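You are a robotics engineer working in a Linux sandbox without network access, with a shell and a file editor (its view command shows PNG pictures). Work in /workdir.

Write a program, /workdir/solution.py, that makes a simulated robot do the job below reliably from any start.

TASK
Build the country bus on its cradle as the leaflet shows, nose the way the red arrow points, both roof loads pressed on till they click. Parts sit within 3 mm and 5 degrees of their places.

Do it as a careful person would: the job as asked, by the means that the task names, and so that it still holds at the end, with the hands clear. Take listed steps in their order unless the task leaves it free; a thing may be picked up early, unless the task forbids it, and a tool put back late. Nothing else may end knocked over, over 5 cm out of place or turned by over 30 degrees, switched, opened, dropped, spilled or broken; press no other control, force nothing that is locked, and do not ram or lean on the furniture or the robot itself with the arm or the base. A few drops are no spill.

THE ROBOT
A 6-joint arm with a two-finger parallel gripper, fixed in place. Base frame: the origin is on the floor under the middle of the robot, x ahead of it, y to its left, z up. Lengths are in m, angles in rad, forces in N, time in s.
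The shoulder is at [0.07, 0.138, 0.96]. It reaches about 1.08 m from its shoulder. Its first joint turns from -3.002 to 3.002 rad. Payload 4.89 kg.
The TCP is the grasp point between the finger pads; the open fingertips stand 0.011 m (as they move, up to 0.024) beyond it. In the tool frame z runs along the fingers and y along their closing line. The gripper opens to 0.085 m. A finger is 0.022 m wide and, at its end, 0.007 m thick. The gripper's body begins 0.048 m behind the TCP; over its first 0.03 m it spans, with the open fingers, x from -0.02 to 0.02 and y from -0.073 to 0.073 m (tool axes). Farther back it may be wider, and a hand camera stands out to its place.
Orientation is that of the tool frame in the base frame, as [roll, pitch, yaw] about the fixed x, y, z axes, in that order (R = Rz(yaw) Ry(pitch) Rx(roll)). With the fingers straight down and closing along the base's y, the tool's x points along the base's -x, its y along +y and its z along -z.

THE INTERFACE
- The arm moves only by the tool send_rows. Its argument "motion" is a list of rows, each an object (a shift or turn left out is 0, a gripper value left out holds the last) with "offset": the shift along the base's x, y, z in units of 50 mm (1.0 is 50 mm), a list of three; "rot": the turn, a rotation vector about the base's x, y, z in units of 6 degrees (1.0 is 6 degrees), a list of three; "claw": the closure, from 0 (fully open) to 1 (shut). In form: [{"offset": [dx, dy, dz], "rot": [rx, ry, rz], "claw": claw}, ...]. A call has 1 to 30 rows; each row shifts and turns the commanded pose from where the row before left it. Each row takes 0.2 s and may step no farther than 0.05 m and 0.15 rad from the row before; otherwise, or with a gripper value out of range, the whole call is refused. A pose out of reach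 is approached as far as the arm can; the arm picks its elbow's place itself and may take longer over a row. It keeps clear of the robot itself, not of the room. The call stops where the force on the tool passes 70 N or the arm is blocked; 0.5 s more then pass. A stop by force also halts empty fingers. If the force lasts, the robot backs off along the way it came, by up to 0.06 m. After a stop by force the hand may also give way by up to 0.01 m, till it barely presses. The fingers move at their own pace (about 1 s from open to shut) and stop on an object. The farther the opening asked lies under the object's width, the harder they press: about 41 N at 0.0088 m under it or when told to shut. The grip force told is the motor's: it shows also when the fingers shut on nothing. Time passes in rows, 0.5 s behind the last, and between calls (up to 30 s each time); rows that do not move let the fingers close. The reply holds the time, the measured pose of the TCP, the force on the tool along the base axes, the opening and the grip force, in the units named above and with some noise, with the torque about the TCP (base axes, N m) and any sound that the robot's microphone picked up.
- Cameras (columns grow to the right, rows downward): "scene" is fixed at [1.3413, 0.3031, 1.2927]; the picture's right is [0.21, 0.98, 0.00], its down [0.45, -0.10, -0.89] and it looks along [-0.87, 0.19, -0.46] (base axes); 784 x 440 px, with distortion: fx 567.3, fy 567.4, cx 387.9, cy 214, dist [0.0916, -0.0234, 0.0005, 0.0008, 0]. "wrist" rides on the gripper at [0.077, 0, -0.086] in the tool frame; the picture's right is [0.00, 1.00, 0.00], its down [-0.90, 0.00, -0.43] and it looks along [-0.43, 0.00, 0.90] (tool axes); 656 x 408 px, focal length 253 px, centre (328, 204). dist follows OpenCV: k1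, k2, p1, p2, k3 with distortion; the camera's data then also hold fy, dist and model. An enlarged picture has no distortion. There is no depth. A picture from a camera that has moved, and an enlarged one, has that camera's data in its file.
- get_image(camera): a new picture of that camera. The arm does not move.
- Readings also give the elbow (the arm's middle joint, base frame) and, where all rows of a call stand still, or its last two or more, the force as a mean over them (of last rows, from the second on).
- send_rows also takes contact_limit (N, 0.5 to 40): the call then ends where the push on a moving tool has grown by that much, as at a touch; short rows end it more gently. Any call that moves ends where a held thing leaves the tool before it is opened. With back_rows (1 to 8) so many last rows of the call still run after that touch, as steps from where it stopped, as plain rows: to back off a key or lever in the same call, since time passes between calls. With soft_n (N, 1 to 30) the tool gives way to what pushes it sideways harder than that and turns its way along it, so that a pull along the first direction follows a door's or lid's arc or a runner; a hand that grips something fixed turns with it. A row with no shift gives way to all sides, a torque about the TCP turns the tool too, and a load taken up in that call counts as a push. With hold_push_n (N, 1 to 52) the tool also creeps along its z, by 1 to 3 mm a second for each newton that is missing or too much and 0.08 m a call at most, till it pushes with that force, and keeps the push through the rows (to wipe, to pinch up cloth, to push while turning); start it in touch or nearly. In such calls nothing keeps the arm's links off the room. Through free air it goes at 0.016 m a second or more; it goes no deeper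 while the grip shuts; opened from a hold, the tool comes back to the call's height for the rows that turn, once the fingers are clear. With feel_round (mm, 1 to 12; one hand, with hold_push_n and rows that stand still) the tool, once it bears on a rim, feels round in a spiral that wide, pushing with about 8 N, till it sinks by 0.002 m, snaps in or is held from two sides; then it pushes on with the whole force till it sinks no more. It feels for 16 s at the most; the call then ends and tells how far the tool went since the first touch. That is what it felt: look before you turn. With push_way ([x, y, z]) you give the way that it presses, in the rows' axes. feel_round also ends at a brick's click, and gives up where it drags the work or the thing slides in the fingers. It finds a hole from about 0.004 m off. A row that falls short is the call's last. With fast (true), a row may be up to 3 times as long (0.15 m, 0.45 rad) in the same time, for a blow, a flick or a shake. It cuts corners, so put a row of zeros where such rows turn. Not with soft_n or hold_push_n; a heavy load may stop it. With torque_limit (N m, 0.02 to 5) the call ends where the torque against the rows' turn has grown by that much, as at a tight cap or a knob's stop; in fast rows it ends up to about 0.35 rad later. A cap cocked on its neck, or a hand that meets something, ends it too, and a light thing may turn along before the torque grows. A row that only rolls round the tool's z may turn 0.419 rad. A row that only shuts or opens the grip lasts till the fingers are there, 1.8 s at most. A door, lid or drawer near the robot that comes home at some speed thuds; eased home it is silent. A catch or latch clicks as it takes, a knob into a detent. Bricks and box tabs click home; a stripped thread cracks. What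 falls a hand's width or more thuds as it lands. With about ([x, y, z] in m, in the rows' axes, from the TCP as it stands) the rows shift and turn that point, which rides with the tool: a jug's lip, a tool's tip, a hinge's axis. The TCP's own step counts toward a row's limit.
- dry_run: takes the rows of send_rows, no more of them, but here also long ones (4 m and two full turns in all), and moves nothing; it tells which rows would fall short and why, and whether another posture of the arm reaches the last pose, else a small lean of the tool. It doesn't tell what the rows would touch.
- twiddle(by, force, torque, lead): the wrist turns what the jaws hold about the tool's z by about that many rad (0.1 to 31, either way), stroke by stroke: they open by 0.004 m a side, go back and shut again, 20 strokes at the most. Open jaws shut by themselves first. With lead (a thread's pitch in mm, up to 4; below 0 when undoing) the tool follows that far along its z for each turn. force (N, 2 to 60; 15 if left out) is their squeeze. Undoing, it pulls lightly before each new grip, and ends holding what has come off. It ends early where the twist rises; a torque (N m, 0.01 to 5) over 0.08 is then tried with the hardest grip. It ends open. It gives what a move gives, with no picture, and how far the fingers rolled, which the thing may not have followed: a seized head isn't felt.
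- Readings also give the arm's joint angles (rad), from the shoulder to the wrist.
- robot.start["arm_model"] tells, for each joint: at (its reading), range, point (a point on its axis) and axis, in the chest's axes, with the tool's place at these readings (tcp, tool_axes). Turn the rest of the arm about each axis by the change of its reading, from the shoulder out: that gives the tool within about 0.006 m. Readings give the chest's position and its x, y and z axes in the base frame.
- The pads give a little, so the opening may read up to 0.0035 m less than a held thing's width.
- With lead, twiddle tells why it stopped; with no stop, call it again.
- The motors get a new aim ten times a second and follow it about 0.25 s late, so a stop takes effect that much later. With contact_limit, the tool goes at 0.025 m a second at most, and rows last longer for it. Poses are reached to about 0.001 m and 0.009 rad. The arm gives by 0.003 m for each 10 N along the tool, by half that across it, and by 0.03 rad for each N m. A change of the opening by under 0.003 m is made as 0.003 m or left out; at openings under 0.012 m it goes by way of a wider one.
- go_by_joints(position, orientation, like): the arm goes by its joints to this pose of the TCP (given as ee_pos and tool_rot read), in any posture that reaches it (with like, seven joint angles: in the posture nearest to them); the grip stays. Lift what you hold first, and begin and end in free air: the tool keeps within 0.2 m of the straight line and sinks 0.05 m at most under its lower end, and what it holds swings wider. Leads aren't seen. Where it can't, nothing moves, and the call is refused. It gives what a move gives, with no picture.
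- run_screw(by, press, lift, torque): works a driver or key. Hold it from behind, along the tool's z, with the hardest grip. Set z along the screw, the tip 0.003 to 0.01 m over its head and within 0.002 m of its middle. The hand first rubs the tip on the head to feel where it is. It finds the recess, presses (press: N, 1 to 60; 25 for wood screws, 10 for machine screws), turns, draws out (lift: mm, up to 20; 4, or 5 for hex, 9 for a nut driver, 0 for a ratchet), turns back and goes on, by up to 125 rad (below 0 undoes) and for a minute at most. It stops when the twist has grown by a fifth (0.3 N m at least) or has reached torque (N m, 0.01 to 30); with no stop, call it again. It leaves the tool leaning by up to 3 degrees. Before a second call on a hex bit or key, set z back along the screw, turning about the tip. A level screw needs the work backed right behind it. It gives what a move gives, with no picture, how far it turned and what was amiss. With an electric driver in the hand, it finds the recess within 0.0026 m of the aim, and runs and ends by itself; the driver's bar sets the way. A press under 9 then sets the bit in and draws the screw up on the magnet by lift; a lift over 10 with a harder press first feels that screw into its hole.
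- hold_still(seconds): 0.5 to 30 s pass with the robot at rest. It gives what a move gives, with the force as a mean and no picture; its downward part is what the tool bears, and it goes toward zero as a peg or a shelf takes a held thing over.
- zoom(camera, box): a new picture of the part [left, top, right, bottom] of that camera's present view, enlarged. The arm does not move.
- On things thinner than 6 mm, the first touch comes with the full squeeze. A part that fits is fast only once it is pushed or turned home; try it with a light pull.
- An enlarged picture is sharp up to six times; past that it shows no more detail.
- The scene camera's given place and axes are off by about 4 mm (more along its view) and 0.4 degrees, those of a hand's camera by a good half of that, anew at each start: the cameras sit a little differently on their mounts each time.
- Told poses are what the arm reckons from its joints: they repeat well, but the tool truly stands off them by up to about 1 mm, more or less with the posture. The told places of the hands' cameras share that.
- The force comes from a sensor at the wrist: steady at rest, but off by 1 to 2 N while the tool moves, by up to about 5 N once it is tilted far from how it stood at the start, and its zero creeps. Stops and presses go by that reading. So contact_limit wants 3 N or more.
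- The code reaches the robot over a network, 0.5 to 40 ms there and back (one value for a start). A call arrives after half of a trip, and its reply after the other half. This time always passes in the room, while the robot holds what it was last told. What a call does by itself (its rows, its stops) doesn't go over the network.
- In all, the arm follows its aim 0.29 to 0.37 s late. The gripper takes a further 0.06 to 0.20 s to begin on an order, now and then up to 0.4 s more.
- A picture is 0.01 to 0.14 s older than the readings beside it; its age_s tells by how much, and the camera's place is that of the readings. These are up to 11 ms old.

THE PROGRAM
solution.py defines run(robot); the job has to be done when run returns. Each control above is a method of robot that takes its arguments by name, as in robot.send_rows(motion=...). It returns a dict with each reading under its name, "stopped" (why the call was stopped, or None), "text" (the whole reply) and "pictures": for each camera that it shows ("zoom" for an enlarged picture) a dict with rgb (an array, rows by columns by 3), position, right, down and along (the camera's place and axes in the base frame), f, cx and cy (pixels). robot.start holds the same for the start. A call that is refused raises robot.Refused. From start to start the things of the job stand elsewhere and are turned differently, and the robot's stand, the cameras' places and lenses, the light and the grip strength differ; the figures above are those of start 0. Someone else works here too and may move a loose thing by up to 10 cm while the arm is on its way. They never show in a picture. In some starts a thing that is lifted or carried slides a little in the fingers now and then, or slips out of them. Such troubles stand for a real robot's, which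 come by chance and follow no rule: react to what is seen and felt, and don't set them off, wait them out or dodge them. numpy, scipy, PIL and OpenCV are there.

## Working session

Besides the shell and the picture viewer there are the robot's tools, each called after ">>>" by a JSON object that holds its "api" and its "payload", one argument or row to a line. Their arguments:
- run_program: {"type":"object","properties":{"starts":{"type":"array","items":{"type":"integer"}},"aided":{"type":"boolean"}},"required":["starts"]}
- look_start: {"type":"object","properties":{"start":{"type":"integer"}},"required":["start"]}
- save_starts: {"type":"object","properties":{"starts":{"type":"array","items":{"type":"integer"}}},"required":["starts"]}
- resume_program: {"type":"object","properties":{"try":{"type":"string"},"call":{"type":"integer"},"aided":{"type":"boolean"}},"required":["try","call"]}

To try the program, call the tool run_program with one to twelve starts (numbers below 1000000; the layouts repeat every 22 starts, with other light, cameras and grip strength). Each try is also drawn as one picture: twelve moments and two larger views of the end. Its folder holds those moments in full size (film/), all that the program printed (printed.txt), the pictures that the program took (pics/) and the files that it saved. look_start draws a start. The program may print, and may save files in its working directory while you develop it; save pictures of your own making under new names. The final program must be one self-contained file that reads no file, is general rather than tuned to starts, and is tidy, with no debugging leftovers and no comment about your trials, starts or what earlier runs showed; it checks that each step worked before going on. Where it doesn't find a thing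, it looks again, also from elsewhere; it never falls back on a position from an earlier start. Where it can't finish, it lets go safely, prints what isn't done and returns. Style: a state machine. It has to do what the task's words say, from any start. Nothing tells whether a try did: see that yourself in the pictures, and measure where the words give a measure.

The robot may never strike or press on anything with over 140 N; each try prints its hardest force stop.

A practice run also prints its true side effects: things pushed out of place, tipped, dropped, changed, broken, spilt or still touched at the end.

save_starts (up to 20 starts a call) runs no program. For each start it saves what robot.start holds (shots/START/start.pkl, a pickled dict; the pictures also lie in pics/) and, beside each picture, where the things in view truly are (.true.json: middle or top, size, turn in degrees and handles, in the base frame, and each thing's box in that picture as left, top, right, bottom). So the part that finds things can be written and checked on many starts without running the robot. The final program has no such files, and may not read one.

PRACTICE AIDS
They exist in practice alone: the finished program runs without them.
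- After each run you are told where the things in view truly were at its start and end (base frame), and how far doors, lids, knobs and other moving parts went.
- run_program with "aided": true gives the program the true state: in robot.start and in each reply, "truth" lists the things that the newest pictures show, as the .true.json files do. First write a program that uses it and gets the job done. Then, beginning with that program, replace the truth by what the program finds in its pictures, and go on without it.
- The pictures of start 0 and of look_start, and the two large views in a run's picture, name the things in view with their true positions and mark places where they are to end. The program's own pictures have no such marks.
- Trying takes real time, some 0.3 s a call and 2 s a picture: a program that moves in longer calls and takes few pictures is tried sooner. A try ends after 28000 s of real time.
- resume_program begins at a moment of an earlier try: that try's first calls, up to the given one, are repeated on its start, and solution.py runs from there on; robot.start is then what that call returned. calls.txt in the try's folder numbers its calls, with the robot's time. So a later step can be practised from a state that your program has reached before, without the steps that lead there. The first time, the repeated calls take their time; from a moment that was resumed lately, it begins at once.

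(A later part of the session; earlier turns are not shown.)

```bash
cd /workdir && cat src/30_vision.py
```

```text
# ---------------------------------------------------------------- pictures and pose fitting

class Body:
    """A thing of some kind, or a bare shape, at a pose."""

    def __init__(self, kind, T):
        self.kind, self.model, self.T = kind, getattr(kind, "model", kind), T
        self.quality = 0.0

    def cloud(self):
        return apply(self.T, self.model.cloud)

    def share_in(self, other):
        """How much of this body lies well inside the other."""
        if norm(self.middle() - other.middle()) > self.model.radius + other.model.radius:
            return 0.0
        core = apply(inverse(other.T) @ self.T, self.model.skin - 2 * MM * self.model.skin_normals)
        return np.mean(other.model.colour_at(core) != "")

    def cuts(self, other):
        return self.share_in(other) > 0.05

    def middle(self):
        return apply(self.T, self.model.centre)


class Shot:
    """One standpoint of a camera. Its slip is how far it truly stands off its told place."""

    def __init__(self, mount=None, hand=()):
        self.mount = np.eye(4) if mount is None else mount
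        self.hand = list(hand)
        self.slip = np.zeros(6)


class Picture:
    def __init__(self, data, shot):
        self.shot, self.f, self.centre = shot, data["f"], np.array([data["cx"], data["cy"]])
        self.rgb = np.ascontiguousarray(data["rgb"], np.uint8)
        if data.get("dist") is not None:
            K = np.array([[self.f, 0, data["cx"]], [0, data.get("fy", self.f), data["cy"]], [0, 0, 1]])
            self.rgb = cv2.undistort(self.rgb, K, np.array(data["dist"], float))
        axes = Rotation.from_matrix(np.array([data["right"], data["down"], data["along"]]).T)
        self.told = pose(data["position"], axes.as_matrix())
        self.size = np.array(self.rgb.shape[1::-1])
        self.grey = table_grey(self.rgb)
        self._slopes = self._tints = None

    def camera(self):
        return nudged(self.told @ self.shot.mount, self.shot.slip)

    def project(self, points):
        """The points' pixels and depths."""
        q = apply(inverse(self.camera()), points)
        depth = np.maximum(q[..., 2], 1e-3)
        return q[..., :2] / depth[..., None] * self.f + self.centre, depth

    def rays(self, pixels):
        flat = (np.asarray(pixels, float) - self.centre) / self.f
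        return np.concatenate([flat, np.ones_like(flat[..., :1])], -1) @ self.camera()[:3, :3].T

    def shows(self, pixels, margin=3):
        return ((pixels > margin) & (pixels < self.size - 1 - margin)).all(-1)

    def on_level(self, pixels, height):
        """Where the pixels' rays meet the level plane of that height."""
        eye, rays = self.camera()[:3, 3], self.rays(pixels)
        return eye + rays * (height - eye[2]) / np.minimum(rays[..., 2:], -1e-3)

    def reduced(self, factor):
        """A coarser copy."""
        small = copy.copy(self)
        small.rgb = cv2.resize(self.rgb, None, fx=1 / factor, fy=1 / factor, interpolation=cv2.INTER_AREA)
        small.f, small.centre, small.size = self.f / factor, self.centre / factor, np.array(small.rgb.shape[1::-1])
        small._slopes = small._tints = None
        return small

    def slopes(self):
        """The colour gradients across and down, on a scale that lifts the dark tones."""
        if self._slopes is None:
            tone = cv2.GaussianBlur((self.rgb.astype(np.float32) / 255 + 0.02) ** 0.7, (0, 0), 0.9)
            self._slopes = [cv2.Scharr(tone, -1, dx, 1 - dx, scale=1 / 32) for dx in (1, 0)]
        return self._slopes

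    def tints(self):
        """Hue, saturation and value, with the table's grey as white."""
        if self._tints is None:
            smooth = cv2.GaussianBlur(self.rgb.astype(np.float32), (0, 0), 0.8)
            self._tints = cv2.cvtColor(smooth / self.grey.astype(np.float32), cv2.COLOR_RGB2HSV)
        return self._tints

    def silhouette(self, body):
        mask = np.zeros(self.rgb.shape[:2], np.uint8)
        for solid in body.model.solids:
            pixels, depth = self.project(apply(body.T, solid.corners))
            if depth.min() > 5 * MM:
                cv2.fillConvexPoly(mask, cv2.convexHull(np.floor(pixels).astype(np.int32)), 1)
        return mask


def table_grey(rgb):
    """The colour of the commonest grey in a picture, which is the table's."""
    pixels = rgb[::5, ::5].reshape(-1, 3).clip(1).astype(float)
    chroma = np.log(pixels) - np.log(pixels).mean(1, keepdims=True)
    usable, grey = (pixels.min(1) > 50) & (pixels.max(1) < 250), np.full(3, 128.0)
    for radius in (0.25, 0.15, 0.08, 0.05, 0.05):
        near = usable & (np.linalg.norm(chroma - np.log(grey) + np.log(grey).mean(), axis=1) < radius)
        if near.any():
            grey = np.median(pixels[near], 0)
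    return grey


def sample(image, pixels):
    """The image's values at a 2-d array of pixel positions, given from the picture's corner."""
    return cv2.remap(image, (pixels - 0.5).astype(np.float32), None, cv2.INTER_LINEAR)


def in_sight(picture, points, bodies):
    """Which of the points are in the picture and hidden by none of the bodies."""
    eye = picture.camera()[:3, 3]
    seen = picture.shows(picture.project(points)[0])
    for body in list(bodies) + picture.shot.hand:
        which = np.flatnonzero(seen)
        to = body.middle() - eye
        if len(which) and (to @ to - (unit(points[which] - eye) @ to) ** 2).min() < body.model.radius ** 2:
            seen[which] = ~hidden_by(body.model.solids, body.T, eye, points[which])
    return seen


def visible_edges(picture, body, others, most=None):
    """The body's edge samples in the picture: points, normals in the picture and rim flags."""
    eye = picture.camera()[:3, 3]
    points, tangents, rim = body.model.outline(apply(inverse(body.T), eye))
    points, tangents = apply(body.T, points), tangents @ body.T[:3, :3].T
    keep = np.abs((unit(points - eye) * tangents).sum(1)) < 0.95
    if most:
        keep &= np.arange(len(keep)) * 0.618034 % 1 < 2 * most / len(body.model.edge_rows)
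    keep[keep] = in_sight(picture, points[keep], [body] + [b for b in others if b is not body])
    points, tangents = points[keep], tangents[keep]
    along = unit(picture.project(points + tangents * 0.1 * MM)[0] - picture.project(points)[0])
    return points, along[:, ::-1] * [-1, 1], rim[keep]


EDGE_CONTRAST = 0.012


class Match:
    """The edges that a picture shows near a body's own edges."""

    def __init__(self, picture, body, others, reach):
        self.picture, self.body = picture, body
        self.points, normals, self.rim = visible_edges(picture, body, others)
        self.count = len(self.points)
        if not self.count:
            return
        pixels, depth = picture.project(self.points)
        self.pixels, self.normals, self.pixel = pixels, normals, depth / picture.f
        span = int(np.clip(reach / np.median(self.pixel), 3, 60)) + 1
        line = pixels[:, None] + normals[:, None] * np.arange(-span, span + 1)[:, None]
        side = normals[:, None, ::-1] * [-1.5, 1.5]
        gx, gy = (sum(sample(g, line + k * side) for k in (-1, 0, 1)) / 3 for g in picture.slopes())
        nx, ny = normals[:, 0, None, None], normals[:, 1, None, None]
        response = np.linalg.norm(gx * nx + gy * ny, axis=2) - 0.7 * np.linalg.norm(gy * nx - gx * ny, axis=2)
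        before, here, after = response[:, :-2], response[:, 1:-1], response[:, 2:]
        peaks = np.where((here > before) & (here >= after), np.maximum(here, 0), 0)
        where = np.arange(1 - span, span) + 0.5 * (before - after) / np.minimum(before + after - 2 * here, -1e-9)
        best = np.argsort(-peaks, axis=1)[:, :5]
        height = np.take_along_axis(peaks, best, 1)
        self.strength = height ** 2 / (height ** 2 + EDGE_CONTRAST ** 2)
        self.offsets = np.where(height > 0, np.take_along_axis(where, best, 1), 0) * self.pixel[:, None]
        flat = (pixels - picture.centre) / picture.f
        self.across = np.c_[normals, -(normals * flat).sum(1)] @ picture.camera()[:3, :3].T

    def jacobian(self, pivot):
        return np.c_[self.across, np.cross(self.points - pivot, self.across)]

    def pull(self, moved, blur):
        """For each sample, the offset of the edge that it belongs to and a weight."""
        blur = np.maximum(blur, 0.8 * self.pixel)[:, None]
        like = self.strength * np.exp(-0.5 * ((self.offsets - moved[:, None]) / blur) ** 2)
        total = like.sum(1) + 1e-12
        noise = np.hypot(0.6 * MM, 1.5 * self.pixel) * np.sqrt(2 * MM / self.body.model.step)
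        return (like * self.offsets).sum(1) / total, total / (total + 0.15) / noise ** 2

    def found(self):
        """For each sample, how surely the picture has an edge right there."""
        close = np.abs(self.offsets) < np.maximum(0.5 * MM, 1.1 * self.pixel)[:, None]
        return (self.strength * close).max(1)


def leeway(shift, angle, R=None):
    """The information matrix of a pose that is known to these sigmas, in the axes R."""
    axes = np.kron(np.eye(2), np.eye(3) if R is None else R[:3, :3])
    return axes @ np.diag(np.r_[np.broadcast_to(shift, 3), np.broadcast_to(angle, 3)] ** -2.0) @ axes.T


def fit(pictures, loose, fixed=(), others=(), reach=2 * MM, slip=None, mount=None):
    """Moves the loose bodies till their edges lie on those in the pictures.

    loose maps each body to the leeway of its present pose. The fixed bodies are matched but stay
    put; the others only hide things. With slip or mount (leeways) each shot's standpoint, or the
    camera's place on the hand, is fitted too.
    """
    shots = list(dict.fromkeys(picture.shot for picture in pictures))
    index = {item: 6 * k for k, item in enumerate(list(loose) + (shots if slip is not None else []))}
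    size = 6 * len(index) + 6
    prior = np.zeros((size, size))
    for item, k in index.items():
        prior[k:k + 6, k:k + 6] = loose.get(item, slip)
    prior[-6:, -6:] = leeway(1e-7, 1e-7) if mount is None else mount
    scene = list(dict.fromkeys([*loose, *fixed, *others]))
    total = np.zeros(size)
    blurs = [reach]
    while blurs[-1] > 0.25 * MM:
        blurs.append(max(blurs[-1] * 0.5, 0.25 * MM))
    for blur in blurs:
        terms = []
        for picture in pictures:
            camera = picture.camera()
            for body in [*loose, *fixed]:
                match = Match(picture, body, scene, 2.5 * blur + 0.5 * MM)
                if not match.count:
                    continue
                J = np.zeros((match.count, size))
                by_camera = -match.jacobian(camera[:3, 3])
                J[:, -6:] = by_camera @ np.kron(np.eye(2), camera[:3, :3])
                if body in index:
                    J[:, index[body]:index[body] + 6] = match.jacobian(body.T[:3, 3])
                if picture.shot in index:
                    J[:, index[picture.shot]:index[picture.shot] + 6] = by_camera
                terms.append((match, J))
        step = np.zeros(size)
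        for share in (1.0, 1.0, 0.85, 0.85, 0.7, 0.7, 0.6, 0.6):
            H, g = prior.copy(), -prior @ total
            for match, J in terms:
                offset, weight = match.pull(J @ step, blur * share)
                H += J.T @ (J * weight[:, None])
                g += J.T @ (weight * offset)
            step = np.linalg.solve(H, g)
        total += step
        for item, k in index.items():
            if item in loose:
                item.T = nudged(item.T, step[k:k + 6])
            else:
                item.slip = item.slip + step[k:k + 6]
        if mount is not None:
            shots[0].mount[:] = shots[0].mount @ nudged(np.eye(4), step[-6:])


def edge_support(pictures, body, others):
    """How much of the body's visible outline the pictures bear out, on the whole and on its weakest side."""
    compass = np.array([np.cos(np.arange(8) * np.pi / 4), np.sin(np.arange(8) * np.pi / 4)])
    found, weights, sides = [], [], []
    for picture in pictures:
        match = Match(picture, body, others, MM)
        if match.count:
            outward = np.sign((match.normals * (match.pixels - match.pixels.mean(0))).sum(1, keepdims=True))
            found.append(match.found())
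            weights.append(np.where(match.rim, 1.0, 0.4))
            sides.append(np.maximum(outward * match.normals @ compass, 0) ** 2)
    if not found:
        return 0.0
    found, weights = np.concatenate(found), np.concatenate(weights)
    sides, whole = np.vstack(sides) * weights[:, None], found @ weights / weights.sum()
    return float(np.sqrt(whole * ((found @ sides + whole / 2) / (sides.sum(0) + 0.5)).min()))
```

```bash
cd /workdir && cat src/35_finder.py src/37_stereo.py
```

```text
# ---------------------------------------------------------------- recognising things

# The spans of hue (degrees), saturation and value that each paint shows beside the table's grey.
PAINTS = {
    "red": ((-3, 10), (0.42, 1), (0.2, 9)),
    "orange": ((15, 22.5), (0.46, 1), (0.2, 9)),
    "wood": ((24.5, 32), (0.36, 0.8), (0.15, 9)),
    "tan": ((26, 37), (0.26, 0.54), (0.2, 9)),
    "yellow": ((33, 48), (0.44, 1), (0.2, 9)),
    "green": ((70, 150), (0.2, 0.7), (0.12, 9)),
    "blue": ((214, 232), (0.28, 1), (0.12, 9)),
    "cream": ((28, 50), (0.09, 0.32), (0.6, 9)),
    "silver": (None, (-1, 0.13), (0.4, 9)),
    "table": (None, (-1, 0.04), (0.6, 1.2)),
}


def within(values, span, soft):
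    return np.clip(1 + np.minimum(values - span[0], span[1] - values) / soft, 0, 1)


def likeness(tints, colour):
    """How well the pixels' tints fit a paint, from 0 to 1."""
    hue, saturation, value = np.moveaxis(tints, -1, 0)
    if colour == "any":
        return np.ones_like(value)
    if colour == "black":
        return within(value, (-1, 0.5), 0.25) * within(saturation * value, (-1, 0.08), 0.07)
    hues, saturations, values = PAINTS[colour]
    like = within(saturation, saturations, 0.02 + 0.2 * abs(saturations[0]) if hues else 0.06) * within(value, values, 0.15)
    return like * within((hue + 60) % 360 - 60, hues, 2.5 + 0.8 / np.maximum(value, 0.1)) if hues else like


def explained(picture, bodies):
    """How far each pixel is accounted for by the hand or by one of the bodies."""
    share, grow = np.zeros(picture.rgb.shape[:2], np.float32), np.ones((5, 5), np.uint8)
    for body in bodies:
        where = cv2.dilate(picture.silhouette(body), grow) > 0
        if where.any():
            tints = picture.tints()[where]
            like = np.max([likeness(tints, colour) for colour in body.model.colours if colour != "any"], 0)
            share[where] = np.maximum(share[where], like)
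    share = cv2.morphologyEx(share, cv2.MORPH_CLOSE, grow)
    for hand in picture.shot.hand:
        share[cv2.dilate(picture.silhouette(hand), grow) > 0] = 1
    return share


def leads(picture, kind, free, level):
    """Places over the level where the picture has an unexplained patch of the kind's colours."""
    tints, model, found = picture.tints(), kind.model, []
    level += 15 * MM
    pixel = picture.project(picture.on_level(picture.centre, level))[1] / picture.f
    sigma = 0.5 * model.radius / pixel
    shrink = max(1, int(sigma / 4))
    for rank, colour in enumerate(kind.keys):
        like = likeness(tints, colour)
        if colour == "silver":
            value = (100 * tints[..., 2]).clip(0, 255).astype(np.uint8)
            like = like * within(np.abs(value - cv2.medianBlur(value, 21).astype(np.float32)), (30, 999), 18)
        small = cv2.resize((like * free).astype(np.float32), None, fx=1 / shrink, fy=1 / shrink, interpolation=cv2.INTER_AREA)
        density = cv2.GaussianBlur(small, (0, 0), sigma / shrink)
        expected = model.area * (model.skin_colours == colour).mean() / 5 / (3 * np.pi * (sigma * pixel) ** 2)
        peaks = (density >= ndimage.maximum_filter(density, 2 * int(sigma / shrink) + 1)) & (density > 0.12 * expected)
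        for v, u in np.argwhere(peaks):
            oddness = abs(np.log(density[v, u] / expected)) + rank
            found.append((oddness, picture.on_level(np.array([u + 0.5, v + 0.5]) * shrink, level)))
    return [place for oddness, place in sorted(found, key=lambda lead: lead[0]) if oddness < 2.5]


def facing_skin(picture, body, others, most):
    """Some of the body's skin points that the picture shows: points, colours and seen areas."""
    model = body.model
    facing = (unit(apply(inverse(body.T), picture.camera()[:3, 3]) - model.skin) * model.skin_normals).sum(1)
    which = np.flatnonzero(facing > 0.15)
    every = max(1.0, len(which) / most)
    which = which[np.argsort(which * 0.618034 % 1)[:most]]
    points = apply(body.T, model.skin[which])
    seen = in_sight(picture, points, [body] + [b for b in others if b is not body])
    return points[seen], model.skin_colours[which[seen]], facing[which[seen]] * every * (1.5 * model.step) ** 2


def colour_support(pictures, body, others, expected=False):
    """How well the pictures show the body's colours, and the share of its skin that they see.

    Silver mirrors what is near it, so on a body that is expected to be there it may take any colour.
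    """
    right, total = np.zeros((2, len(body.model.colours)))
    for picture in pictures:
        points, colours, areas = facing_skin(picture, body, others, 600)
        pixels = picture.project(points)[0].astype(int)
        tints = picture.tints()[pixels[:, 1], pixels[:, 0]]
        for k, colour in enumerate(body.model.colours):
            if colour != "any":
                least = 0.75 if expected and colour == "silver" else 0.0
                right[k] += likeness(tints[colours == colour], colour).clip(least) @ areas[colours == colour]
                total[k] += areas[colours == colour].sum()
    weights = (total + 20 * MM ** 2) ** -0.3
    return float(right @ weights / (total @ weights + 1e-12)), total.sum() / body.model.area


def quality(pictures, body, others, expected=False):
    """How well the pictures bear the body out, from 0 to 1, by its edges, its colours and its room."""
    colours, seen = colour_support(pictures, body, others, expected)
    if seen < 1 / 60:
        return 0.0
    clash = max((body.share_in(other) for other in others if other is not body), default=0.0)
    return edge_support(pictures, body, others) * colours * np.interp(clash - 0.15 * expected, [0.03, 0.07, 0.4], [1, 0.6, 0])


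class Scanner:
    """Slides a kind's outline and colours over a coarse copy of a picture."""
    SLANTS, EDGE_WORTH = 8, 3 * MM

    def __init__(self, picture, kind, place, others):
        self.kind, self.pixel = kind, max(0.9 * MM, kind.model.radius / 60)
        self.full, self.others = picture, others
        fine = picture.project(place)[1] / picture.f
        self.picture = picture.reduced(max(1.0, self.pixel / fine))
        self.pixel = max(self.pixel, fine)
        tints, free = self.picture.tints(), 1 - explained(self.picture, others)
        plain = likeness(tints, "table")
        layers = []
        for colour in kind.model.colours:
            like = likeness(tints, colour)
            layers.append(free * (like * (2 - plain) - 1) - 0.2 * (1 - free))
        gx, gy = self.picture.slopes()
        for angle in np.arange(self.SLANTS) * np.pi / self.SLANTS:
            c, s = np.cos(angle), np.sin(angle)
            response = np.maximum(np.linalg.norm(gx * c + gy * s, axis=2) - np.linalg.norm(gy * c - gx * s, axis=2), 0)
            layers.append(cv2.GaussianBlur(response ** 2 / (response ** 2 + 0.03 ** 2), (0, 0), 0.8) * 2 - 0.5)
        self.pad = int(kind.model.radius / self.pixel) + 30
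        self.layers = np.pad(np.array(layers, np.float32), [(0, 0), (self.pad,) * 2, (self.pad,) * 2])

    def template(self, body):
        picture = self.picture
        points, colours, areas = facing_skin(picture, body, (), 130)
        edges, normals, rim = visible_edges(picture, body, (), 150)
        slants = np.round(np.arctan2(normals[:, 1], normals[:, 0]) / np.pi * self.SLANTS).astype(int) % self.SLANTS
        length = max(1.0, len(body.model.edge_rows) / 2 / 150) * body.model.step
        pixels, depth = picture.project(np.vstack([points, edges]))
        return (pixels, np.r_[np.searchsorted(body.model.colours, colours), len(body.model.colours) + slants],
                np.r_[areas, np.where(rim, 1.0, 0.5) * length * self.EDGE_WORTH] / depth ** 2)

    def slide(self, T, reach, stride):
        """The best score of the pose within reach on its level, and the pose that has it."""
        body = Body(self.kind, T)
        pixels, layers, weights = self.template(body)
        steps = np.arange(-(reach / self.pixel // stride), reach / self.pixel // stride + 1).astype(int) * stride
        shifts = np.array(list(itertools.product(steps, steps)))
        _, height, width = self.layers.shape
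        at = np.floor(pixels).astype(int) + self.pad
        spots = (layers * height * width + at @ [1, width])[:, None] + shifts @ [1, width]
        scores = weights @ self.layers.take(spots, mode="clip")
        middle = body.middle()
        there = self.picture.on_level(self.picture.project(middle)[0] + shifts[np.argmax(scores)], middle[2])
        return scores.max(), shifted(T, there - middle)

    def search(self, poses, reach, step, keep=4):
        """The best few distinct poses near the given ones, which are a step of yaw apart."""
        stride = 2 if reach < 14 * self.pixel else 3
        best = []
        for _, T in sorted((self.slide(T, reach, stride) for T in poses), key=lambda item: -item[0]):
            if all(apart(self.kind, T, other)[1] > min(2.5 * step, 37 * DEG) for other in best):
                best.append(T)
            if len(best) == 2 * keep:
                break
        finer = [max((self.slide(spun(self.kind, T, share * step), 3.1 * self.pixel, 1)
                      for share in (-0.5, -0.25, 0, 0.25, 0.5)), key=lambda item: item[0]) for T in best]
        return sorted(finer, key=lambda item: -item[0])[:keep]

    def bodies(self, found, give):
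        """The better of the scored poses as bodies that are fitted to the full picture."""
        bodies = [Body(self.kind, T) for score, T in found if score > max(0.0, 0.7 * found[0][0])]
        for body in bodies:
            fit([self.full], {body: give}, others=self.others, reach=2 * self.pixel)
            body.quality = quality([self.full], body, self.others)
        return bodies


def spun(kind, T, angle, axis=Z):
    """The pose turned about an axis through the thing's middle."""
    middle = apply(T, kind.model.centre)
    return pose(middle) @ pose(R=turn(axis * angle)) @ pose(-middle) @ T


def apart(kind, A, B):
    """The distance and the angle between two poses of a thing, its symmetries aside."""
    A = kind.twin_near(A, B)
    return norm(apply(A, kind.model.centre) - apply(B, kind.model.centre)), norm(difference(A, B)[3:])


def resting_poses(kind, place, level, step):
    """The kind in each of its rests and at each step of yaw, with its middle over the place."""
    for rest in kind.rests:
        middle = apply(rest, kind.model.centre) * [1, 1, 0]
        T = shifted(rest, np.r_[place[:2], level] - middle)
        for angle in np.arange(0, 2 * np.pi - 1e-6, step):
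            if angle and apart(kind, spun(kind, T, angle), T)[1] < 0.4 * step:
                break
            yield spun(kind, T, angle)


def tipping_axes(T):
    """Four level axes, along and across a thing that lies at T."""
    along = unit(T[:3, np.argmin(np.abs(T[2, :3]))] * [1, 1, 0])
    return [along, -along, np.cross(Z, along), np.cross(along, Z)]


def tipped(kind, T, angle, axis):
    """The thing tipped up out of its rest T, on one of its edges."""
    before, T = apply(T, kind.model.corners), spun(kind, T, angle, axis)
    after = apply(T, kind.model.corners)
    low = np.argmin(after[:, 2])
    return shifted(T, np.r_[before[low, :2], before[:, 2].min()] - after[low])


def leaning_poses(kind, place, level):
    """The kind tipped out of its rests in all directions, with its middle over the place."""
    for rest in resting_poses(kind, place, level, 30 * DEG):
        for axis, angle in itertools.product(tipping_axes(rest), (20, 40)):
            T = tipped(kind, rest, angle * DEG, axis)
            if apart(kind, T, rest)[1] > 10 * DEG:
                yield shifted(T, (place - apply(T, kind.model.centre)) * [1, 1, 0])


def brinks(kind, rest):
    """Poses on an edge from which the thing falls into that rest, each with the height of the fall."""
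    weight = kind.model.skin.mean(0)
    for axis in tipping_axes(rest):
        poses = [tipped(kind, rest, angle * DEG, axis) for angle in range(0, 91, 5)]
        heights = np.array([apply(T, weight)[2] for T in poses])
        steepest = np.argmax(np.r_[np.diff(heights), 0] <= 0.02 * MM) - 2
        for k in {steepest, 2 * steepest // 3}:
            if k > 1:
                yield poses[k], heights[k] - heights[0]


FREE = leeway(4 * MM, 8 * DEG)
ON_LEVEL = leeway([4 * MM, 4 * MM, 0.4 * MM], [0.5 * DEG, 0.5 * DEG, 8 * DEG])


def recognise(picture, kind, place, levels, others, give=ON_LEVEL):
    """Likely bodies of the kind that rest on one of the levels near the place."""
    step = (15 if kind.model.radius < 60 * MM else 7.5) * DEG
    scanner = Scanner(picture, kind, place, others)
    pixel = picture.project(place)[0]
    poses = [T for level in levels for T in resting_poses(kind, picture.on_level(pixel, level + 15 * MM), level, step)]
    found = scanner.search(poses, 8 * MM + 0.4 * kind.model.radius, step)
    return scanner.bodies(found, give)


def recognise_leaning(picture, kind, place, levels, others):
    """The like for a thing that leans on something."""
    scanner = Scanner(picture, kind, place, others)
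    pixel = picture.project(place)[0]
    poses = [T for level in levels for T in leaning_poses(kind, picture.on_level(pixel, level + 15 * MM), level)]
    return scanner.bodies(scanner.search(poses, 8 * MM + 0.4 * kind.model.radius, 30 * DEG, 6), FREE)


# ---------------------------------------------------------------- depth from two pictures

def stereo_points(left, right, level):
    """Points on what stands above the level, from two pictures taken side by side at one height."""
    eye, base = left.camera()[:3, 3], right.camera()[:3, 3] - left.camera()[:3, 3]
    cell, size = 2 * MM, np.array([900, 700])
    ahead = unit(base * [1, 1, 0])
    middle = left.on_level(left.centre, level)
    grid = np.dstack(np.meshgrid(*[(np.arange(n) - n / 2) * cell for n in size])) @ [ahead, np.cross(Z, ahead)] + middle
    views, usable = [], []
    for picture in (left, right):
        pixels = picture.project(grid)[0]
        views.append(sample(picture.rgb, pixels))
        usable.append(sample(1 - explained(picture, ()), pixels) > 0.99)
    matcher = cv2.StereoSGBM_create(minDisparity=-16, numDisparities=80, blockSize=5, P1=300, P2=2400, disp12MaxDiff=1,
                                    uniquenessRatio=15, speckleWindowSize=40, speckleRange=1)
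    shift = matcher.compute(*views).astype(np.float32) / 16
    rows, columns = np.indices(shift.shape, np.float32)
    partner = np.dstack([columns - shift, rows]) + 0.5
    smooth = [cv2.GaussianBlur(view.astype(np.float32), (0, 0), 0.8) for view in views]
    contrast = cv2.blur(np.abs(cv2.Sobel(smooth[0], cv2.CV_32F, 1, 0, scale=1 / 8)).max(2), (5, 5))
    mismatch = cv2.blur(np.abs(smooth[0] - sample(smooth[1], partner)).max(2), (5, 5))
    sure = cv2.erode((usable[0] & (sample(usable[1].astype(np.uint8), partner) > 0)).astype(np.uint8), np.ones((7, 7))) > 0
    sure &= (shift > 0.3) & (contrast > 5) & (mismatch < 4 + 0.45 * contrast)
    share = norm(base) / (norm(base) + shift[sure] * cell)
    return eye + (grid[sure] - eye) * share[:, None]
```

```bash
cd /workdir && cat src/40_arm.py src/60_world.py
```

```text
# ---------------------------------------------------------------- the arm

DOWN = np.diag([-1.0, 1.0, -1.0])
JOINT_CAP = 25 * MM
ROW_SHIFT, ROW_TURN, MOST_ROWS = 50 * MM, 6 * DEG, 30


class Trouble(Exception):
    """A step did not go as it should; the job may try it again."""


class NoWay(Trouble):
    """There is no clear way to a pose, or the arm does not reach it; nothing has been touched."""


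class Chain:
    """The arm's kinematics in its elbow-up posture, from the model in the first readings."""

    def __init__(self, start):
        model, chest = start["arm_model"], pose(start["chest position"], np.array(start["chest axes"]).T)
        real = [k for k, axis in enumerate(model["axis"]) if any(axis)]
        points = apply(chest, np.array(model["point"])[real])
        axes = np.array(model["axis"])[real] @ chest[:3, :3].T
        tool = pose(apply(chest, np.array(model["tcp"])), chest[:3, :3] @ np.array(model["tool_axes"]).T)
        wrist = points[4] + axes[4] * ((points[5] - points[4]) @ axes[4])
        self.base, self.ranges = points[0], np.array(model["range"])[real]
        self.side, self.elbow_side = (wrist - self.base) @ axes[1], (points[2] - self.base) @ axes[1]
        self.upper, self.fore = (norm(np.cross(points[k + 1] - points[k], axes[1])) for k in (1, 2))
        self.wrist, self.flange = norm(wrist - points[4]), (tool[:3, 3] - wrist) @ tool[:3, 2]

    def solve(self, T):
        """For tool poses: the joint angles, their least distance from trouble, and the links' ends."""
        x, z = T[..., :3, 0], T[..., :3, 2]
        wrist = T[..., :3, 3] - self.flange * z
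        away = np.maximum(np.linalg.norm((wrist - self.base)[..., :2], axis=-1), self.side)
        swing = np.arctan2(wrist[..., 1] - self.base[1], wrist[..., 0] - self.base[0]) - np.arcsin(self.side / away)
        out = np.stack([np.cos(swing), np.sin(swing), 0 * swing], -1)
        side = np.cross(Z, out)
        link = unit(np.cross(z, side))
        knuckle = wrist - self.wrist * link
        ahead, above = ((knuckle - self.base) * out).sum(-1), (knuckle - self.base)[..., 2]
        cosine = (ahead ** 2 + above ** 2 - self.upper ** 2 - self.fore ** 2) / (2 * self.upper * self.fore)
        bend = np.arccos(np.clip(cosine, -1, 1))
        lean = np.arctan2(ahead, above) - np.arctan2(self.fore * np.sin(bend), self.upper + self.fore * np.cos(bend))
        joints = np.stack([swing, lean, bend, lean + bend + np.arctan2(link[..., 2], (link * out).sum(-1)),
                           np.arccos(np.clip((z * side).sum(-1), -1, 1)),
                           np.arctan2((np.cross(x, link) * z).sum(-1), -(link * x).sum(-1))], -1)
        slack = np.minimum(joints - self.ranges[:, 0], self.ranges[:, 1] - joints).min(-1)
        slack = np.minimum.reduce([slack, bend - 0.15, np.sin(joints[..., 4]) - 0.35, 4 * (away - 2 * self.side)])
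        elbow = self.base + self.upper * (np.sin(lean)[..., None] * out + np.cos(lean)[..., None] * Z)
        fore_end = knuckle + (self.elbow_side - self.side) * side
        links = np.stack([elbow + self.elbow_side * side, fore_end, fore_end - JOINT_CAP * side, knuckle,
                          knuckle - JOINT_CAP * link, wrist, wrist - JOINT_CAP * z, wrist + 0.07 * z], -2)
        return joints, slack, links

    def reaches(self, T):
        return self.solve(T)[1] > 0.04

    def arc(self, A, B):
        """Poses from A to B round the robot's base, turning the way that the last joint allows."""
        def polar(T):
            at, tilt = T[:3, 3] - self.base, align(-Z, T[:3, 2])
            R = tilt.T @ T[:3, :3] @ DOWN
            return np.r_[np.hypot(*at[:2]), np.arctan2(at[1], at[0]), at[2], np.arctan2(R[1, 0], R[0, 0]), rotvec(tilt)]

        def cartesian(v):
            at = self.base + [v[0] * np.cos(v[1]), v[0] * np.sin(v[1]), v[2]]
            return pose(at, turn(v[4:]) @ turn(Z * v[3]) @ DOWN)

        start, change = polar(A), polar(B) - polar(A)
        turned = np.diff(self.solve(np.array([A, B]))[0], axis=0)[0]
        change[3] += 2 * np.pi * np.round((turned[0] - turned[5] - change[3]) / (2 * np.pi))
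        count = int(max(norm(change[:3]) / 0.03, norm(change[3:]) / 0.12)) + 1
        return [cartesian(start + change * (k + 1) / count) for k in range(count)]


def rows_through(start, path, pace, most_turn=0.13):
    """Rows that lead from the start through the path's poses, each at most pace long."""
    rows = []
    for here, there in zip([start] + list(path), path):
        delta = difference(there, here)
        count = int(max(norm(delta[:3]) / pace, norm(delta[3:]) / most_turn) - 1e-6) + 1
        row = {"offset": (delta[:3] / count / ROW_SHIFT).tolist()}
        if norm(delta[3:]) > 1e-5:
            row["rot"] = (delta[3:] / count / ROW_TURN).tolist()
        rows += [row] * count
    return rows


class Arm:
    """The robot's controls, with the readings of the latest reply."""

    def __init__(self, robot):
        self.robot, self.chain = robot, Chain(robot.start)
        self.mount, self.heard = np.eye(4), ""
        self.read(robot.start)

    def read(self, reply):
        self.T = pose(reply["ee_pos"], Rotation.from_euler("xyz", reply["tool_rot"]).as_matrix())
        self.opening = reply["grip_width"]
        self.stopped = reply["stopped"]
        self.heard += " " + str(reply.get("heard", ""))

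    def send(self, rows, **options):
        """Runs the rows; tells whether they all ran."""
        aim = self.T[:3, 3]
        for first in range(0, len(rows), MOST_ROWS):
            batch = rows[first:first + MOST_ROWS]
            aim = aim + ROW_SHIFT * np.sum([row.get("offset", [0, 0, 0]) for row in batch], 0)
            self.read(self.robot.send_rows(motion=batch, **options))
            if self.stopped or norm(self.T[:3, 3] - aim) > 15 * MM:
                return False
        return True

    def follow(self, path, pace=0.045, opening=None, **options):
        """Moves through the poses and comes to rest; tells whether nothing stopped it."""
        rows = rows_through(self.T, path, pace) + [{}, {}]
        if opening is not None:
            rows[0] = dict(rows[0], claw=self.claw(opening))
        return self.send(rows, **options)

    def go(self, path, **options):
        """Like follow, for a path that has to be free and in reach."""
        self.follow(path, **options)
        if self.stopped:
            raise Trouble(f"the arm stopped: {self.stopped}")
        if norm(difference(path[-1], self.T) * [1, 1, 1, 0.1, 0.1, 0.1]) > 5 * MM:
            raise NoWay("the arm fell short")

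    def feel(self, T, limit, pace=5 * MM):
        """Moves slowly to the pose; tells whether it got there without touching anything."""
        return self.follow([T], pace, contact_limit=limit)

    def clicked(self):
        """Whether a click has been heard since this was last asked."""
        heard, self.heard = self.heard, ""
        return "snap" in heard or "click" in heard

    @staticmethod
    def claw(opening):
        return float(np.clip(1 - opening / FULL_OPENING, 0, 1))

    def set_opening(self, opening):
        self.send([{"claw": self.claw(opening)}, {}])

    def scene_picture(self):
        return Picture(self.robot.get_image(camera="scene")["pictures"]["scene"], Shot())

    def picture(self):
        shot = Shot(self.mount, [Body(HandShape.at(self.opening), self.T)])
        return Picture(self.robot.get_image(camera="wrist")["pictures"]["wrist"], shot)

    def enlarge(self, wide, points, margin):
        """The part of the hand's present picture that has the points in it, with a margin (m)."""
        pixels, depth = wide.project(points)
        pixels = pixels.clip(0, wide.size)
        span = np.ptp(pixels, axis=0) + 2 * margin * wide.f / np.median(depth)
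        size = wide.size * np.clip((span / wide.size).max(), 1 / 6, 1)
        corner = np.clip((pixels.min(0) + pixels.max(0) - size) / 2, 0, wide.size - size)
        box = np.r_[corner, corner + size]
        picture = Picture(self.robot.zoom(camera="wrist", box=box.tolist())["pictures"]["zoom"], wide.shot)
        left, top, right, bottom = np.round(box).astype(int)
        picture.grey = wide.grey * picture.rgb.mean((0, 1)) / np.maximum(wide.rgb[top:bottom, left:right].mean((0, 1)), 1)
        return picture


# ---------------------------------------------------------------- what is known of the table

WORK_AREA = np.array([0.58, 0.40])


class World:
    """The table, the bodies that have been recognised on it, and the clutter that has not."""

    def __init__(self, chain):
        self.chain, self.cradle, self.bodies = chain, None, []
        self.relief, self.ground = np.zeros((0, 3)), np.zeros((0, 3))
        self.headroom, self._clutter = 0.29, None
        self.built, self.lost = [], {}

    @property
    def table(self):
        return self.cradle.T[2, 3]

    def add(self, body):
        self.bodies.append(body)
        self.account_for(body.cloud())

    def forget(self, body):
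        """Drops a body that is not where it was, and notes where to begin looking for it."""
        self.bodies.remove(body)
        self.lost[body.kind] = body.middle()
        if body in self.built:
            self.built.remove(body)

    def loose(self):
        return [body for body in self.bodies if body.kind in KIT and body not in self.built]

    def lacks(self, kind):
        return sum(body.kind is kind for body in self.bodies) < kind.count

    def others(self, body):
        return [other for other in self.bodies if other is not body]

    def account_for(self, cloud):
        """Notes that a known thing has stood there, so that its place is table and not clutter."""
        self.ground = np.vstack([self.ground, cloud[::7]])
        self._clutter = None

    def add_relief(self, points):
        local = apply(inverse(self.cradle.T), points)
        self.relief = np.vstack([self.relief, points[(local[:, 2] > 12 * MM) & (np.abs(local[:, :2]) < 0.8).all(1)]])
        self._clutter = None

    def clutter(self):
        """Columns of points under the relief that no known thing accounts for."""
        if self._clutter is None:
            strange = cKDTree(self.ground[:, :2]).query(self.relief[:, :2], distance_upper_bound=0.02)[0] > 18 * MM
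            local = apply(inverse(self.cradle.T), self.relief[strange])
            self._clutter = apply(self.cradle.T, columns(local))
        return self._clutter

    def tall_clutter(self):
        """A search tree of the clutter that stands higher than any part."""
        clutter = self.clutter()
        tops = cKDTree(clutter[clutter[:, 2] > self.table + 80 * MM, :2])
        return cKDTree(clutter[tops.query(clutter[:, :2])[0] < MM])

    def obstacles(self, without=None):
        """All but the given body. What has been built is measured well and gets a small margin."""
        clouds = [(body.cloud(), 1.0 * MM if body in self.built else 2 * MM) for body in self.others(without)]
        clouds.append((self.clutter(), 5 * MM))
        return Obstacles(self.chain, self.table + self.headroom, np.vstack([cloud for cloud, _ in clouds]),
                         np.concatenate([np.full(len(cloud), margin) for cloud, margin in clouds]))

    def in_work_area(self, place):
        return (np.abs(apply(inverse(self.cradle.T), place)[:2]) < WORK_AREA).all()

    def levels(self, place, radius, without=None):
        """The heights of the table and of the upward faces near the place."""
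        heights = [self.table]
        for body in self.others(without):
            skin = apply(body.T, body.model.skin[body.model.skin_normals @ body.T[2, :3] > 0.95])
            near = skin[np.linalg.norm((skin - place)[:, :2], axis=1) < radius, 2]
            for height in np.sort(near):
                if np.sum(np.abs(near - height) < MM) > 5 and np.abs(np.array(heights) - height).min() > 4 * MM:
                    heights.append(height)
        return heights

    def within_table(self, places):
        """How far the places lie inside the part of the table on which things have been seen."""
        outline = ConvexHull(self.ground[:, :2]).equations
        return -(places[:, :2] @ outline[:, :2].T + outline[:, 2]).max(1)

    def free_spots(self, body, count):
        """The roomiest places on the table that are in easy reach."""
        low, high, radius = self.ground.min(0), self.ground.max(0), body.model.radius
        spots = np.array(list(itertools.product(np.arange(low[0], high[0], 0.015), np.arange(low[1], high[1], 0.015))))
        within_table = self.within_table(spots)
        room = cKDTree(self.obstacles(body).points[:, :2]).query(spots)[0]
        away = np.linalg.norm(spots - self.chain.base[:2], axis=1)
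        merit = (np.minimum(room - radius, 0.09) + 0.3 * np.minimum(within_table - radius, 0.02)
                 - 0.5 * np.maximum(np.abs(away - EASY_REACH) - 0.1, 0) - 0.05 * np.linalg.norm(spots - body.middle()[:2], axis=1))
        merit[(room < min(radius, 35 * MM)) | (within_table < min(radius, 35 * MM) / 2)] = -np.inf
        chosen = []
        while len(chosen) < count and np.isfinite(merit.max()):
            chosen.append(spots[np.argmax(merit)])
            merit[np.linalg.norm(spots - chosen[-1], axis=1) < 0.08] = -np.inf
        return chosen


def columns(points):
    """Fills the space under the points. A tall thing is taken to be as tall all along its length."""
    cell, half = 8 * MM, 101
    top, index = np.zeros((2 * half, 2 * half), np.float32), np.floor(points[:, :2] / cell).astype(int) + half
    voxels, counts = np.unique(np.c_[index, np.round(points[:, 2] / cell)].astype(int), axis=0, return_counts=True)
    np.maximum.at(top, tuple(voxels[counts >= 4, :2].T), voxels[counts >= 4, 2] * cell)
    labels, _ = ndimage.label(ndimage.binary_dilation(top > 0))
    area, tallest = np.bincount(labels[top > 0], minlength=labels.max() + 1), np.zeros(labels.max() + 1)
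    np.maximum.at(tallest, labels, top)
    top[(area < np.where(tallest < 30 * MM, 16, 6))[labels]] = 0
    top = ndimage.grey_closing(top, 5)
    labels, count = ndimage.label(ndimage.binary_dilation(top > 0.09, iterations=2))
    everywhere = np.argwhere(top >= 0)
    for label in range(1, count + 1):
        cells = np.argwhere((labels == label) & (top > 0.09))
        if len(cells) > 60:
            axes = np.linalg.svd(cells - cells.mean(0), full_matrices=False)[2].T
            along, across = (cells @ axes).T
            u, v = (everywhere @ axes).T
            covered = (u > along.min() - 1) & (u < along.max() + 1) & (v > across.min()) & (v < across.max())
            profile = [top[tuple(cells[np.abs(across - place) < 1].T)].max(initial=0) for place in v[covered]]
            np.maximum.at(top, tuple(everywhere[covered].T), profile)
    cells = np.argwhere(top > 0)
    heights = top[tuple(cells.T)]
    return np.vstack([np.c_[(cells + 0.5 - half) * cell, heights - drop][heights > drop] for drop in np.arange(0, 0.4, 0.025)])
```

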